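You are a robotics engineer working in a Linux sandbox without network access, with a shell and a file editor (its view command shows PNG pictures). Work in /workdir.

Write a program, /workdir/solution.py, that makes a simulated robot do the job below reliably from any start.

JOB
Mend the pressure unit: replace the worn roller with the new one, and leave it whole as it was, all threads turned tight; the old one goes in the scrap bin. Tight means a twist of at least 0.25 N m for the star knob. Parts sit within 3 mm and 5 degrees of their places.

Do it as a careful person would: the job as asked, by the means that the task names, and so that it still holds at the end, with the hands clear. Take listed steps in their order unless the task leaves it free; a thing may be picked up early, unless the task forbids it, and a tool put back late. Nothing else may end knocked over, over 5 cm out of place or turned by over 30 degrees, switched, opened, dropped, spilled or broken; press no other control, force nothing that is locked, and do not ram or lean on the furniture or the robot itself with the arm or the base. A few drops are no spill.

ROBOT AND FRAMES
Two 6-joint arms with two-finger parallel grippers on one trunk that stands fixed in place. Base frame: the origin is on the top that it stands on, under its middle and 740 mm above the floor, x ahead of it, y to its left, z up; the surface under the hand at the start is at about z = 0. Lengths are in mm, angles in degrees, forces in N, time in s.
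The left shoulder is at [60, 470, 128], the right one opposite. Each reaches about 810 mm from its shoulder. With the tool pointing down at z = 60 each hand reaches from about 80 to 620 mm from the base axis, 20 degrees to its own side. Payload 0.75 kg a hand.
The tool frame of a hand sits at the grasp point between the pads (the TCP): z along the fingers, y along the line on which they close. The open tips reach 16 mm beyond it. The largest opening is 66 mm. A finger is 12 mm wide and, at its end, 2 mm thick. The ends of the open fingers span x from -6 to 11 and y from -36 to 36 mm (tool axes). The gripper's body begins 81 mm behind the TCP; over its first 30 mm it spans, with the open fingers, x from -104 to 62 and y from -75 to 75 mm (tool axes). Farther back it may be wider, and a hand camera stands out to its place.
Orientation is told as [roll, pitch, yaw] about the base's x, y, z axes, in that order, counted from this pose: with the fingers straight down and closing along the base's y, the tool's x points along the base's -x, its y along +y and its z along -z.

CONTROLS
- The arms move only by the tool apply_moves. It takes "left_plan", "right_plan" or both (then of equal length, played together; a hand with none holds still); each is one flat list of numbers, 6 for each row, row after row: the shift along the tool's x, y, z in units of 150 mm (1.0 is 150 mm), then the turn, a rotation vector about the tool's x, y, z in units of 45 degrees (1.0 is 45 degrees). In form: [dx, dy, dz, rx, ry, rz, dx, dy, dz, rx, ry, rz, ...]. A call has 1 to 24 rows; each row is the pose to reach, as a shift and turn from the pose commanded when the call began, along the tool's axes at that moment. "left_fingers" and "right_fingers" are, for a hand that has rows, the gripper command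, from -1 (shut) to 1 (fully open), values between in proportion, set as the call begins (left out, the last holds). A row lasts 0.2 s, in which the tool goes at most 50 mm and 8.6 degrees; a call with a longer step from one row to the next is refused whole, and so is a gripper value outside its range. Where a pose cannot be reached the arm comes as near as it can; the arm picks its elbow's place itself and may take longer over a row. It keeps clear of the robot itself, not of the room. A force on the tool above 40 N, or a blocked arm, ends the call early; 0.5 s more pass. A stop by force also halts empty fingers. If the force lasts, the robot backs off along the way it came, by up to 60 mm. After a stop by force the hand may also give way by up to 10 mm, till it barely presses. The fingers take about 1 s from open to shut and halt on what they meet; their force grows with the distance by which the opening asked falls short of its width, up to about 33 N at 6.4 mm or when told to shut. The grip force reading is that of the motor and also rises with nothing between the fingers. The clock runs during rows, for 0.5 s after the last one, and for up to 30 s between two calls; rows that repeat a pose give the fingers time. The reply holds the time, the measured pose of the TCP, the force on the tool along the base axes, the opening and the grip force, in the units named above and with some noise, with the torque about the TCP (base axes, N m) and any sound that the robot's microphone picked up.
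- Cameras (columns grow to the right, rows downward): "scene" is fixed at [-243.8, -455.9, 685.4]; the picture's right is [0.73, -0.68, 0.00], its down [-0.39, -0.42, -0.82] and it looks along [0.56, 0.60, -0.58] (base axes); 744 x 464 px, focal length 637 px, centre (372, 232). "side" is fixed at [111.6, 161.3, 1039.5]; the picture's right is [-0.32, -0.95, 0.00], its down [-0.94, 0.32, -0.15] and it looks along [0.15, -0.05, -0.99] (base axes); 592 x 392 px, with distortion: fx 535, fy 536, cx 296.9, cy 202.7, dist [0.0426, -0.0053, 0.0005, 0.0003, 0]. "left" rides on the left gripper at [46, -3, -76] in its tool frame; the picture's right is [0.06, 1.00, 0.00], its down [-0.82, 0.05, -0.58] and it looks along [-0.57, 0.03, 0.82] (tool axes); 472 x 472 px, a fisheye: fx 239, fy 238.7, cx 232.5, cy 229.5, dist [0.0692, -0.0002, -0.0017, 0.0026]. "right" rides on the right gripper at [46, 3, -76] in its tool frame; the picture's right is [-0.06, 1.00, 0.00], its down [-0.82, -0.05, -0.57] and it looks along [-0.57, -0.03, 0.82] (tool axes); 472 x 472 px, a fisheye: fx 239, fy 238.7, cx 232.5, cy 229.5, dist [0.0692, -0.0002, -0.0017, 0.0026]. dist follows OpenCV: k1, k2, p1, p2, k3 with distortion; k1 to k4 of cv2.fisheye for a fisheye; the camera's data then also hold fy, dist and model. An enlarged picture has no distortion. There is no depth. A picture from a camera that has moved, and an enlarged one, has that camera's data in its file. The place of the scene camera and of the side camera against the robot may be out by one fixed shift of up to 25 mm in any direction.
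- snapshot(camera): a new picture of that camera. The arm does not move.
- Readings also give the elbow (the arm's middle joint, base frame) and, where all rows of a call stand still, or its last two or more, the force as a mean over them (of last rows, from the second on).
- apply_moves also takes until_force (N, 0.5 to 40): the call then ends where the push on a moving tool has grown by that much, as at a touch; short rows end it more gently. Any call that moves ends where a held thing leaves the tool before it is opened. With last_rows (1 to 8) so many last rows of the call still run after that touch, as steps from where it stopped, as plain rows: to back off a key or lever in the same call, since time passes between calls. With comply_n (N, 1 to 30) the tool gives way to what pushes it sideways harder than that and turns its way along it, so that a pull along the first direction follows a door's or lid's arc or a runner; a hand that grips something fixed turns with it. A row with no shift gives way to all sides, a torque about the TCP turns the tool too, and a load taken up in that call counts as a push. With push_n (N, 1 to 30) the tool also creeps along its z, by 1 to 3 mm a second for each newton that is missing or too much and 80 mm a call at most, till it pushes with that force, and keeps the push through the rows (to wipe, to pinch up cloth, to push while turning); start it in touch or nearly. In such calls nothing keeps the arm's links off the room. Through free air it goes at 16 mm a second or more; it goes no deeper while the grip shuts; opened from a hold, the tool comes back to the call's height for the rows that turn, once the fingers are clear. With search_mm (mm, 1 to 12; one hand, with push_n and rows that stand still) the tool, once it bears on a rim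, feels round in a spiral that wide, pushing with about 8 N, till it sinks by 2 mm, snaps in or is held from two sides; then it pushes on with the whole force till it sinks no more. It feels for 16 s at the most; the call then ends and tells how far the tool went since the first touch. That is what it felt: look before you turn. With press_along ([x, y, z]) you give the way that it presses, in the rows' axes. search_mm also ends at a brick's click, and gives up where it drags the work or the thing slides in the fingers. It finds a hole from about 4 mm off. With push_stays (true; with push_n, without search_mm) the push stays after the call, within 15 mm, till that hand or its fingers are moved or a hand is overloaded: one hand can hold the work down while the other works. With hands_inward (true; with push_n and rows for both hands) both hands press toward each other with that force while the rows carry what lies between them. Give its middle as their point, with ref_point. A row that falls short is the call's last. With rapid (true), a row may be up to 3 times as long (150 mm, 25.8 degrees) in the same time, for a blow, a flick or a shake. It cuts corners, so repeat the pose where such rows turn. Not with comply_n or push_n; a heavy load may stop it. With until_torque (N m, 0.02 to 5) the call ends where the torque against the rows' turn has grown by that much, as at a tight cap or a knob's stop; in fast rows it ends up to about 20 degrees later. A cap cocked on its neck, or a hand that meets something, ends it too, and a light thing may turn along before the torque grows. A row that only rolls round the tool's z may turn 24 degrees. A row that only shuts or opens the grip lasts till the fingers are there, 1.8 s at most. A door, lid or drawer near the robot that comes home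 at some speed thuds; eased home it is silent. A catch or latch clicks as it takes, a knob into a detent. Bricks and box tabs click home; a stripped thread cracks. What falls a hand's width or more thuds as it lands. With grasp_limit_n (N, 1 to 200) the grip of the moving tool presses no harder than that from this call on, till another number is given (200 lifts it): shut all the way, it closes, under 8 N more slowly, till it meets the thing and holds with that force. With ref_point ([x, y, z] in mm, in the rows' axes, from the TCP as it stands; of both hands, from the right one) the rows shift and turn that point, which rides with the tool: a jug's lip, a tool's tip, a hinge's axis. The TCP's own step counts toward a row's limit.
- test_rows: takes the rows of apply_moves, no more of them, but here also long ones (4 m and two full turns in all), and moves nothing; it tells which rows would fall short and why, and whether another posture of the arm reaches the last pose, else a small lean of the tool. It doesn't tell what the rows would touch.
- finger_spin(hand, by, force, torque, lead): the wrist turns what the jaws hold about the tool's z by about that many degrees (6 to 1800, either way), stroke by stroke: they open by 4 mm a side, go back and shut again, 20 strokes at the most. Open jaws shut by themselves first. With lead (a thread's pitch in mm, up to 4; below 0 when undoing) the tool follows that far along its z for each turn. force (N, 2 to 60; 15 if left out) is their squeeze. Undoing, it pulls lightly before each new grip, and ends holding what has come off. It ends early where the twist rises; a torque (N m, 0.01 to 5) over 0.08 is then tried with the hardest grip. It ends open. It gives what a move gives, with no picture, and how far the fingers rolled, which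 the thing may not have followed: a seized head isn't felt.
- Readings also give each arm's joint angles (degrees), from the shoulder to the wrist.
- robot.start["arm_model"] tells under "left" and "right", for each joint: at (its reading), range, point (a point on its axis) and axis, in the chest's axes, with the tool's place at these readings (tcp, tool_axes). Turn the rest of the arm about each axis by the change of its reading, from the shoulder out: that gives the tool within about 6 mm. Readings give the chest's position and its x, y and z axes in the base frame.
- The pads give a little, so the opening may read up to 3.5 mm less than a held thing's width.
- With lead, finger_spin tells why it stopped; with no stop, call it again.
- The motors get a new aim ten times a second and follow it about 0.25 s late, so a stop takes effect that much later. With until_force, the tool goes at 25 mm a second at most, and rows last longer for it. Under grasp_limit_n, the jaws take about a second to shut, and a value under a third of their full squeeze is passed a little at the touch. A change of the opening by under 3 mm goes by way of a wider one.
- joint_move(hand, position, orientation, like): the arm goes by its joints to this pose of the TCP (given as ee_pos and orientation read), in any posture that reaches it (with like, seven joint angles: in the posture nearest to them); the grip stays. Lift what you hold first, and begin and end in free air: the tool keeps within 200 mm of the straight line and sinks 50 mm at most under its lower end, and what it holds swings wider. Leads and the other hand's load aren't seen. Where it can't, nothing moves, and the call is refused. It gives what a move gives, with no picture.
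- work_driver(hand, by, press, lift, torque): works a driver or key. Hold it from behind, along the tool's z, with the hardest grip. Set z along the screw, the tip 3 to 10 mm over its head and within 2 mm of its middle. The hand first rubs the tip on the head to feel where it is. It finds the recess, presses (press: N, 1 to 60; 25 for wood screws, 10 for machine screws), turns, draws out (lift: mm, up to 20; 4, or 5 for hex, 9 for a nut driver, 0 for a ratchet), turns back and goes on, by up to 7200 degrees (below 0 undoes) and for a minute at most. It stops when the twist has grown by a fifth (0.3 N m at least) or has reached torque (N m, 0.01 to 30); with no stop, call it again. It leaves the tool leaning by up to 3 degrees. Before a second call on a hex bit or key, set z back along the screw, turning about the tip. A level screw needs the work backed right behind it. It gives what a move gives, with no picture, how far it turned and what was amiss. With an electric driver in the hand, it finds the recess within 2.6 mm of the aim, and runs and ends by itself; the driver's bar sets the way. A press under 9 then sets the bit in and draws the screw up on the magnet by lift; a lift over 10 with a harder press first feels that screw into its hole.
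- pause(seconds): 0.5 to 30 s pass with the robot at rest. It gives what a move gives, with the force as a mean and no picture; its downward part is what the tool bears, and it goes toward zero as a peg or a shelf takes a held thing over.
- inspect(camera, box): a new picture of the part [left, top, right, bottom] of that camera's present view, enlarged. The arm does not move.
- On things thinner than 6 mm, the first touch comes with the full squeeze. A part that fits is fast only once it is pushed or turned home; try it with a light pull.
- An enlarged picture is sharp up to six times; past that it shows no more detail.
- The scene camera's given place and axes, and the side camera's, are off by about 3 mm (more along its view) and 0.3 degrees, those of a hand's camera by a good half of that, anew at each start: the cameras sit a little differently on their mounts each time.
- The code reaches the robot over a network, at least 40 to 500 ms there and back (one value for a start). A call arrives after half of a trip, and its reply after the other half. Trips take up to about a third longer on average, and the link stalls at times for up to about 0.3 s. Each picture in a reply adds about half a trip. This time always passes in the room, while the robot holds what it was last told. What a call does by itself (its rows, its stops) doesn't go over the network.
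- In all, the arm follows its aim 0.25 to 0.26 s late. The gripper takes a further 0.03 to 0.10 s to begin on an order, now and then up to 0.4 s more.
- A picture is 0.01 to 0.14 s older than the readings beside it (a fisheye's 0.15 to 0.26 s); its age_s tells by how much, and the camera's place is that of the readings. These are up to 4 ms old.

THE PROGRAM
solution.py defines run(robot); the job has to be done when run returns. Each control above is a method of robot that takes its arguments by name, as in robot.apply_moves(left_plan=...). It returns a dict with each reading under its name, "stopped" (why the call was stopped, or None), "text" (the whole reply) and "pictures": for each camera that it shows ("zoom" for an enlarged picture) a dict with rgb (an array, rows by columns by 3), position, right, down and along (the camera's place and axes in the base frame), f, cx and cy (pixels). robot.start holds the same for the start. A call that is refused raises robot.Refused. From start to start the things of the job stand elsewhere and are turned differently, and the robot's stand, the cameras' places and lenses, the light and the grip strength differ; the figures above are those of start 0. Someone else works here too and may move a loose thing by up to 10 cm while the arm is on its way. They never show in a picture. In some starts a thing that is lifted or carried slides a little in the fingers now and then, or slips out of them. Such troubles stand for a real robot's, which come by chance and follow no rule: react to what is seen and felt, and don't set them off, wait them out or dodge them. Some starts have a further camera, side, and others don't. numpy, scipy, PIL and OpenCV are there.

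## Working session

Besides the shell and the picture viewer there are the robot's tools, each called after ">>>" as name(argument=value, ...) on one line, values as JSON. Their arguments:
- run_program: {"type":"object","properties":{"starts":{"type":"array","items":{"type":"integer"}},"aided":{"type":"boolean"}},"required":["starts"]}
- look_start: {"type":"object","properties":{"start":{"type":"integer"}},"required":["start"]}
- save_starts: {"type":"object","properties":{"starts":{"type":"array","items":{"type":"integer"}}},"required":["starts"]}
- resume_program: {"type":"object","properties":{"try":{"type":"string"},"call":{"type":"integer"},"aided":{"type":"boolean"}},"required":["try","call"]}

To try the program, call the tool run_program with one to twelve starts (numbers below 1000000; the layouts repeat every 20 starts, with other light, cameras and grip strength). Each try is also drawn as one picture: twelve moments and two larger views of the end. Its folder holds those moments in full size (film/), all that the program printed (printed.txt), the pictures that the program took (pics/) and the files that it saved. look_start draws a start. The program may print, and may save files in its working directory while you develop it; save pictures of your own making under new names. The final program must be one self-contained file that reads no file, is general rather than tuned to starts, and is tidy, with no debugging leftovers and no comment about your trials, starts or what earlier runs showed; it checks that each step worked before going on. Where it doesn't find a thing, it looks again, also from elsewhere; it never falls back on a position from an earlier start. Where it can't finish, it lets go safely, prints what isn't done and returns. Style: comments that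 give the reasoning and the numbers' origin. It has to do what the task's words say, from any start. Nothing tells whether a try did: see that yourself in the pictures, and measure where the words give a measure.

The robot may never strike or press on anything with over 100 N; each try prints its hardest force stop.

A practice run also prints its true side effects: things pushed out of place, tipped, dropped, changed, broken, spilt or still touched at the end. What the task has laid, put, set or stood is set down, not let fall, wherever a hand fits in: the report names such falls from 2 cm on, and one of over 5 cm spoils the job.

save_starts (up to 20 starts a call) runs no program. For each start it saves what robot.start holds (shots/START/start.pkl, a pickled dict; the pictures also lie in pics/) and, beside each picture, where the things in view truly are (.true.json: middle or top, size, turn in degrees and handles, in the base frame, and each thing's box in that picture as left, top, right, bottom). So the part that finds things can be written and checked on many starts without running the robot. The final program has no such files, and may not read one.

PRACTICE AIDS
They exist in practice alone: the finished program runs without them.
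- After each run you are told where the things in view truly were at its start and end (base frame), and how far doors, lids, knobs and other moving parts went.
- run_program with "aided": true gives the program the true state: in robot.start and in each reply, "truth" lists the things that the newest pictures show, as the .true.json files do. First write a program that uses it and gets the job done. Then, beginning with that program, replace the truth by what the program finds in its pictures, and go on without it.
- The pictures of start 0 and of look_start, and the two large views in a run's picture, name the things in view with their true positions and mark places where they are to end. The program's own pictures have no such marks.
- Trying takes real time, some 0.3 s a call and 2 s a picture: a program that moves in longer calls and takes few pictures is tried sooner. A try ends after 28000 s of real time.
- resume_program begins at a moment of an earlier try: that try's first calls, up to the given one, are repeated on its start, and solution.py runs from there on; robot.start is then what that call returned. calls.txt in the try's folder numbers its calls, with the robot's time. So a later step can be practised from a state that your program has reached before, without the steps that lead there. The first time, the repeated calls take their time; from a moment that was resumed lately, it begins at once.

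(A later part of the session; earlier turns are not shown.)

>>> run_program(starts=[120,121,122,123,124,125,126,127,128,129])

```text
start 120: the program ran to its end; ended at 830 s after 471 calls; force stops 0; side effects: none; picture: runs/048_start120/film.png
truly, at the start (base frame, mm): steel roller middle [330.0, 195.0, 51.0], turned -90.0 degrees; new roller middle [259.0, -19.0, 23.0], turned -175.0 degrees; bridge plate middle [330.0, 150.0, 79.0], turned -90.0 degrees; star knob middle [330.0, 150.0, 96.0], turned -90.0 degrees; worn roller middle [330.0, 105.0, 51.0], turned -90.0 degrees; scrap bin top [337.0, -182.0, 4.0], turned -108.0 degrees; scrap bin middle [337.0, -182.0, 25.0], turned -108.0 degrees; pressure unit base middle [330.0, 150.0, 46.0], turned -90.0 degrees; leaflet middle [543.0, 216.0, 133.0], turned -99.0 degrees; label roll middle [180.0, 70.0, 20.0], turned -90.0 degrees
truly, at the end (base frame, mm): steel roller middle [330.0, 195.0, 51.0], turned -90.0 degrees; new roller middle [330.0, 105.0, 51.0], turned -30.0 degrees; bridge plate middle [330.0, 150.0, 79.0], turned -90.0 degrees; star knob middle [330.0, 150.0, 96.0], turned 27.0 degrees; worn roller middle [344.0, -186.0, 27.0], turned -74.0 degrees; scrap bin top [338.0, -182.0, 4.0], turned -108.0 degrees; scrap bin middle [338.0, -182.0, 25.0], turned -108.0 degrees; pressure unit base middle [330.0, 150.0, 46.0], turned -90.0 degrees; leaflet middle [543.0, 216.0, 133.0], turned -99.0 degrees; label roll middle [180.0, 70.0, 20.0], turned -90.0 degrees
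Trying again, as the new roller is gone.
The star knob is tightened to 0.50 N m.
The unit is mended, and the worn roller is in the scrap bin.

start 121: the program ran to its end; ended at 733 s after 477 calls; force stops 0; side effects: none; picture: runs/048_start121/film.png
truly, at the start (base frame, mm): steel roller middle [280.0, 145.0, 51.0], turned -90.0 degrees; new roller middle [147.0, -86.0, 23.0], turned 19.0 degrees; bridge plate middle [280.0, 100.0, 79.0], turned -90.0 degrees; star knob middle [280.0, 100.0, 96.0], turned -90.0 degrees; worn roller middle [280.0, 55.0, 51.0], turned -90.0 degrees; scrap bin top [311.0, -146.0, 4.0], turned -71.0 degrees; scrap bin middle [311.0, -146.0, 25.0], turned -71.0 degrees; leaflet middle [494.0, 206.0, 133.0], turned -74.0 degrees; pressure unit base middle [280.0, 100.0, 46.0], turned -90.0 degrees; label roll middle [130.0, 20.0, 20.0], turned -90.0 degrees
truly, at the end (base frame, mm): steel roller middle [280.0, 145.0, 51.0], turned -90.0 degrees; new roller middle [280.0, 55.0, 51.0], turned 145.0 degrees; bridge plate middle [280.0, 100.0, 79.0], turned -90.0 degrees; star knob middle [280.0, 100.0, 96.0], turned 28.0 degrees; worn roller middle [313.0, -148.0, 27.0], turned 160.0 degrees; scrap bin top [311.0, -146.0, 4.0], turned -71.0 degrees; scrap bin middle [311.0, -146.0, 25.0], turned -71.0 degrees; leaflet middle [494.0, 206.0, 133.0], turned -74.0 degrees; pressure unit base middle [280.0, 100.0, 46.0], turned -90.0 degrees; label roll middle [130.0, 20.0, 20.0], turned -90.0 degrees; glue slug middle [630.0, -380.0, 25.0], turned -90.0 degrees
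The star knob is tightened to 0.46 N m.
The unit is mended, and the worn roller is in the scrap bin.

start 122: the program ran to its end; ended at 952 s after 546 calls; force stops 0; side effects: none; picture: runs/048_start122/film.png
truly, at the start (base frame, mm): steel roller middle [330.0, 95.0, 51.0], turned -90.0 degrees; new roller middle [281.0, -114.0, 23.0], turned -132.0 degrees; bridge plate middle [330.0, 50.0, 79.0], turned -90.0 degrees; star knob middle [330.0, 50.0, 96.0], turned -90.0 degrees; worn roller middle [330.0, 5.0, 51.0], turned -90.0 degrees; scrap bin top [328.0, -267.0, 4.0], turned -91.0 degrees; pressure unit base middle [330.0, 50.0, 46.0], turned -90.0 degrees; leaflet middle [514.0, 165.0, 133.0], turned -90.0 degrees; scrap bin middle [328.0, -267.0, 25.0], turned -91.0 degrees; label roll middle [180.0, -30.0, 20.0], turned -90.0 degrees
truly, at the end (base frame, mm): steel roller middle [330.0, 95.0, 51.0], turned -90.0 degrees; new roller middle [330.0, 5.0, 51.0], turned 22.0 degrees; bridge plate middle [330.0, 50.0, 79.0], turned -90.0 degrees; star knob middle [330.0, 50.0, 96.0], turned 28.0 degrees; worn roller middle [334.0, -267.0, 27.0], turned -94.0 degrees; scrap bin top [329.0, -266.0, 4.0], turned -91.0 degrees; scrap bin middle [329.0, -266.0, 25.0], turned -91.0 degrees; leaflet middle [514.0, 165.0, 133.0], turned -90.0 degrees; pressure unit base middle [330.0, 50.0, 46.0], turned -90.0 degrees; label roll middle [180.0, -30.0, 20.0], turned -90.0 degrees
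The star knob is tightened to 0.54 N m.
The unit is mended, and the worn roller is in the scrap bin.

start 123: the program ran to its end; ended at 698 s after 486 calls; force stops 0; side effects: none; picture: runs/048_start123/film.png
truly, at the start (base frame, mm): steel roller middle [330.0, 195.0, 51.0], turned -90.0 degrees; new roller middle [292.0, -31.0, 23.0], turned 95.0 degrees; bridge plate middle [330.0, 150.0, 79.0], turned -90.0 degrees; star knob middle [330.0, 150.0, 96.0], turned -90.0 degrees; worn roller middle [330.0, 105.0, 51.0], turned -90.0 degrees; scrap bin top [394.0, -154.0, 4.0], turned -91.0 degrees; pressure unit base middle [330.0, 150.0, 46.0], turned -90.0 degrees; scrap bin middle [394.0, -154.0, 25.0], turned -91.0 degrees; label roll middle [180.0, 70.0, 20.0], turned -90.0 degrees; leaflet middle [618.0, 13.0, 133.0], turned -93.0 degrees
truly, at the end (base frame, mm): steel roller middle [330.0, 195.0, 51.0], turned -90.0 degrees; new roller middle [330.0, 105.0, 51.0], turned -119.0 degrees; bridge plate middle [330.0, 150.0, 79.0], turned -90.0 degrees; star knob middle [330.0, 150.0, 96.0], turned 25.0 degrees; worn roller middle [396.0, -155.0, 27.0], turned -81.0 degrees; scrap bin top [394.0, -154.0, 4.0], turned -91.0 degrees; pressure unit base middle [330.0, 150.0, 46.0], turned -90.0 degrees; scrap bin middle [394.0, -154.0, 25.0], turned -91.0 degrees; label roll middle [180.0, 70.0, 20.0], turned -90.0 degrees
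Trying again, as the bridge plate has slipped out.
Trying again, as a move was stopped (stopped in row 1 (left hand): the held thing left the tool; the commanded pose is now the measured one).
The star knob is tightened to 0.56 N m.
The unit is mended, and the worn roller is in the scrap bin.

start 124: the program ran to its end; ended at 802 s after 518 calls; force stops 0; side effects: none; picture: runs/048_start124/film.png
truly, at the start (base frame, mm): steel roller middle [330.0, 195.0, 51.0], turned -90.0 degrees; new roller middle [436.0, -53.0, 23.0], turned 129.0 degrees; bridge plate middle [330.0, 150.0, 79.0], turned -90.0 degrees; star knob middle [330.0, 150.0, 96.0], turned -90.0 degrees; worn roller middle [330.0, 105.0, 51.0], turned -90.0 degrees; scrap bin top [222.0, -140.0, 4.0], turned -76.0 degrees; pressure unit base middle [330.0, 150.0, 46.0], turned -90.0 degrees; scrap bin middle [222.0, -140.0, 25.0], turned -76.0 degrees; label roll middle [180.0, 70.0, 20.0], turned -90.0 degrees; leaflet middle [603.0, 83.0, 133.0], turned -90.0 degrees
truly, at the end (base frame, mm): steel roller middle [330.0, 195.0, 51.0], turned -90.0 degrees; new roller middle [330.0, 105.0, 51.0], turned 56.0 degrees; bridge plate middle [330.0, 150.0, 79.0], turned -90.0 degrees; star knob middle [330.0, 150.0, 96.0], turned 89.0 degrees; worn roller middle [226.0, -140.0, 27.0], turned 127.0 degrees; scrap bin top [222.0, -140.0, 4.0], turned -76.0 degrees; pressure unit base middle [330.0, 150.0, 46.0], turned -90.0 degrees; scrap bin middle [222.0, -140.0, 25.0], turned -76.0 degrees; label roll middle [180.0, 70.0, 20.0], turned -90.0 degrees
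Trying again, as the fingers have missed the new roller.
The star knob is tightened to 0.45 N m.
The unit is mended, and the worn roller is in the scrap bin.

start 125: the program ran to its end; ended at 648 s after 440 calls; force stops 0; side effects: none; picture: runs/048_start125/film.png
truly, at the start (base frame, mm): steel roller middle [330.0, 195.0, 51.0], turned -90.0 degrees; new roller middle [239.0, -22.0, 23.0], turned -80.0 degrees; bridge plate middle [330.0, 150.0, 79.0], turned -90.0 degrees; star knob middle [330.0, 150.0, 96.0], turned -90.0 degrees; worn roller middle [330.0, 105.0, 51.0], turned -90.0 degrees; scrap bin top [326.0, -205.0, 4.0], turned -58.0 degrees; leaflet middle [512.0, 192.0, 133.0], turned -93.0 degrees; pressure unit base middle [330.0, 150.0, 46.0], turned -90.0 degrees; scrap bin middle [326.0, -205.0, 25.0], turned -58.0 degrees; label roll middle [180.0, 70.0, 20.0], turned -90.0 degrees
truly, at the end (base frame, mm): steel roller middle [330.0, 195.0, 51.0], turned -90.0 degrees; new roller middle [330.0, 105.0, 51.0], turned 32.0 degrees; bridge plate middle [330.0, 150.0, 79.0], turned -90.0 degrees; star knob middle [330.0, 150.0, 96.0], turned 31.0 degrees; worn roller middle [327.0, -205.0, 27.0], turned 163.0 degrees; scrap bin top [326.0, -205.0, 4.0], turned -58.0 degrees; scrap bin middle [326.0, -205.0, 25.0], turned -58.0 degrees; pressure unit base middle [330.0, 150.0, 46.0], turned -90.0 degrees; leaflet middle [512.0, 192.0, 133.0], turned -93.0 degrees; label roll middle [180.0, 70.0, 20.0], turned -90.0 degrees
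The star knob is tightened to 0.45 N m.
The unit is mended, and the worn roller is in the scrap bin.

start 126: the program ran to its end; ended at 829 s after 469 calls; force stops 0; side effects: none; picture: runs/048_start126/film.png
truly, at the start (base frame, mm): steel roller middle [280.0, 145.0, 51.0], turned -90.0 degrees; new roller middle [333.0, -56.0, 23.0], turned 66.0 degrees; bridge plate middle [280.0, 100.0, 79.0], turned -90.0 degrees; star knob middle [280.0, 100.0, 96.0], turned -90.0 degrees; worn roller middle [280.0, 55.0, 51.0], turned -90.0 degrees; scrap bin top [164.0, -189.0, 4.0], turned -96.0 degrees; pressure unit base middle [280.0, 100.0, 46.0], turned -90.0 degrees; leaflet middle [584.0, 180.0, 133.0], turned -96.0 degrees; scrap bin middle [164.0, -189.0, 25.0], turned -96.0 degrees; label roll middle [130.0, 20.0, 20.0], turned -90.0 degrees
truly, at the end (base frame, mm): steel roller middle [280.0, 145.0, 51.0], turned -90.0 degrees; new roller middle [280.0, 55.0, 51.0], turned -154.0 degrees; bridge plate middle [280.0, 100.0, 79.0], turned -90.0 degrees; star knob middle [280.0, 100.0, 96.0], turned 30.0 degrees; worn roller middle [169.0, -191.0, 27.0], turned -129.0 degrees; scrap bin top [165.0, -189.0, 4.0], turned -95.0 degrees; scrap bin middle [165.0, -189.0, 25.0], turned -95.0 degrees; pressure unit base middle [280.0, 100.0, 46.0], turned -90.0 degrees; leaflet middle [584.0, 180.0, 133.0], turned -96.0 degrees; label roll middle [130.0, 20.0, 20.0], turned -90.0 degrees; glue slug middle [630.0, -380.0, 25.0], turned -90.0 degrees
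Trying again, as the worn roller has moved.
The star knob is tightened to 0.46 N m.
The unit is mended, and the worn roller is in the scrap bin.

start 127: the program ran to its end; ended at 833 s after 471 calls; force stops 0; side effects: none; picture: runs/048_start127/film.png
truly, at the start (base frame, mm): steel roller middle [330.0, 195.0, 51.0], turned -90.0 degrees; new roller middle [326.0, -28.0, 23.0], turned 75.0 degrees; bridge plate middle [330.0, 150.0, 79.0], turned -90.0 degrees; star knob middle [330.0, 150.0, 96.0], turned -90.0 degrees; worn roller middle [330.0, 105.0, 51.0], turned -90.0 degrees; scrap bin top [391.0, -169.0, 4.0], turned -92.0 degrees; pressure unit base middle [330.0, 150.0, 46.0], turned -90.0 degrees; scrap bin middle [391.0, -169.0, 25.0], turned -92.0 degrees; label roll middle [180.0, 70.0, 20.0], turned -90.0 degrees; leaflet middle [623.0, 107.0, 133.0], turned -98.0 degrees
truly, at the end (base frame, mm): steel roller middle [330.0, 195.0, 51.0], turned -90.0 degrees; new roller middle [330.0, 105.0, 51.0], turned -147.0 degrees; bridge plate middle [330.0, 150.0, 79.0], turned -90.0 degrees; star knob middle [330.0, 150.0, 96.0], turned 28.0 degrees; worn roller middle [391.0, -171.0, 27.0], turned -150.0 degrees; scrap bin top [391.0, -169.0, 4.0], turned -92.0 degrees; pressure unit base middle [330.0, 150.0, 46.0], turned -90.0 degrees; scrap bin middle [391.0, -169.0, 25.0], turned -92.0 degrees; label roll middle [180.0, 70.0, 20.0], turned -90.0 degrees
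Trying again, as the bridge plate has slipped out.
The star knob is tightened to 0.48 N m.
The unit is mended, and the worn roller is in the scrap bin.

start 128: the program ran to its end; ended at 774 s after 449 calls; force stops 0; side effects: none; picture: runs/048_start128/film.png
truly, at the start (base frame, mm): steel roller middle [280.0, 145.0, 51.0], turned -90.0 degrees; new roller middle [332.0, -65.0, 23.0], turned -98.0 degrees; bridge plate middle [280.0, 100.0, 79.0], turned -90.0 degrees; star knob middle [280.0, 100.0, 96.0], turned -90.0 degrees; worn roller middle [280.0, 55.0, 51.0], turned -90.0 degrees; scrap bin top [353.0, -259.0, 4.0], turned -92.0 degrees; pressure unit base middle [280.0, 100.0, 46.0], turned -90.0 degrees; scrap bin middle [353.0, -259.0, 25.0], turned -92.0 degrees; leaflet middle [556.0, 58.0, 133.0], turned -81.0 degrees; label roll middle [130.0, 20.0, 20.0], turned -90.0 degrees
truly, at the end (base frame, mm): steel roller middle [280.0, 145.0, 51.0], turned -90.0 degrees; new roller middle [280.0, 55.0, 51.0], turned -171.0 degrees; bridge plate middle [280.0, 100.0, 79.0], turned -90.0 degrees; star knob middle [280.0, 100.0, 96.0], turned 26.0 degrees; worn roller middle [357.0, -260.0, 27.0], turned -101.0 degrees; scrap bin top [353.0, -259.0, 4.0], turned -92.0 degrees; scrap bin middle [353.0, -259.0, 25.0], turned -92.0 degrees; pressure unit base middle [280.0, 100.0, 46.0], turned -90.0 degrees; label roll middle [130.0, 20.0, 20.0], turned -90.0 degrees; glue slug middle [630.0, -380.0, 25.0], turned -90.0 degrees; leaflet middle [556.0, 58.0, 133.0], turned -81.0 degrees
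The star knob is tightened to 0.54 N m.
The unit is mended, and the worn roller is in the scrap bin.

start 129: the program ran to its end; ended at 760 s after 476 calls; force stops 0; side effects: none; picture: runs/048_start129/film.png
truly, at the start (base frame, mm): steel roller middle [330.0, 195.0, 51.0], turned -90.0 degrees; new roller middle [338.0, -33.0, 23.0], turned 38.0 degrees; bridge plate middle [330.0, 150.0, 79.0], turned -90.0 degrees; star knob middle [330.0, 150.0, 96.0], turned -90.0 degrees; worn roller middle [330.0, 105.0, 51.0], turned -90.0 degrees; scrap bin top [321.0, -193.0, 4.0], turned -100.0 degrees; pressure unit base middle [330.0, 150.0, 46.0], turned -90.0 degrees; label roll middle [180.0, 70.0, 20.0], turned -90.0 degrees; scrap bin middle [321.0, -193.0, 25.0], turned -100.0 degrees; leaflet middle [547.0, 36.0, 133.0], turned -90.0 degrees
truly, at the end (base frame, mm): steel roller middle [330.0, 195.0, 51.0], turned -90.0 degrees; new roller middle [330.0, 105.0, 51.0], turned 116.0 degrees; bridge plate middle [330.0, 150.0, 79.0], turned -90.0 degrees; star knob middle [330.0, 150.0, 96.0], turned 26.0 degrees; worn roller middle [324.0, -194.0, 27.0], turned -156.0 degrees; scrap bin top [321.0, -192.0, 4.0], turned -100.0 degrees; scrap bin middle [321.0, -192.0, 25.0], turned -100.0 degrees; pressure unit base middle [330.0, 150.0, 46.0], turned -90.0 degrees; label roll middle [180.0, 70.0, 20.0], turned -90.0 degrees; leaflet middle [547.0, 36.0, 133.0], turned -90.0 degrees
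The star knob is tightened to 0.54 N m.
The unit is mended, and the worn roller is in the scrap bin.
```

View /workdir/runs/048_start124/film.png

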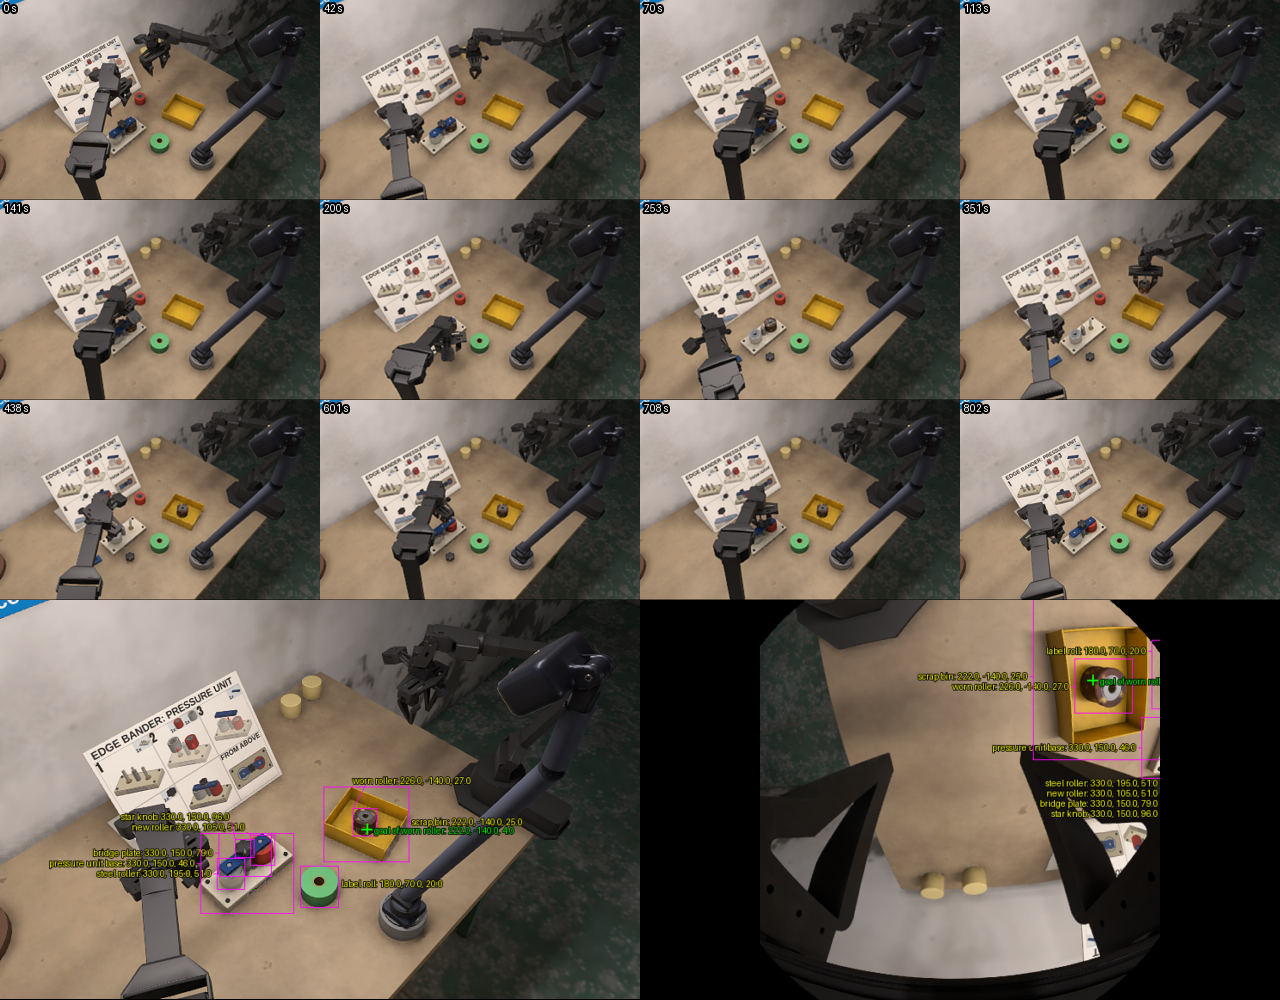

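```bash
cd /workdir && cmp solution.py runs/048_start124/solution.py && cmp solution.py runs/047_start110/solution.py && echo same; grep -nE "open\(|pickle|truth|LOG|print\(|sleep|[Tt]rial|\bstarts?\b.*[0-9]|TODO|debug" solution.py | cut -c1-150; wc -l solution.py; grep -c "slipped out" runs/04[78]_*/printed.txt | grep -v ":0"
```

```text
same
567:    def footprint(self, points):
580:            near = ndimage.binary_dilation(self.footprint(points), iterations=2)
583:            heights = np.maximum(heights, self.footprint(points) * points[..., 2].max())
743:        count = int(np.ceil(max(norm(step[:3]) / pace, (norm(step[3:] - start[:3, 2] * roll[5])) / 7.0, 1)))
777:            self.move(pose(turn([0, 0, 144 * k]) @ [radius, 0, -1.5]) @ start, gain=0)
778:            if self.tool[2, 3] < start[2, 3] - 1.5:
1594:                print(f"The star knob is tightened to {twist:.2f} N m.")
1658:                print(f"Trying again, as {trouble}.")
1682:        print("The unit is mended, and the worn roller is in the scrap bin.")
1684:        print(f"Stopped: {reason}. Not done: {', '.join(name for _, name in to_do)}.")
1685 solution.py
runs/047_start118/printed.txt:1
runs/047_start119/printed.txt:1
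runs/048_start123/printed.txt:1
runs/048_start127/printed.txt:1
```

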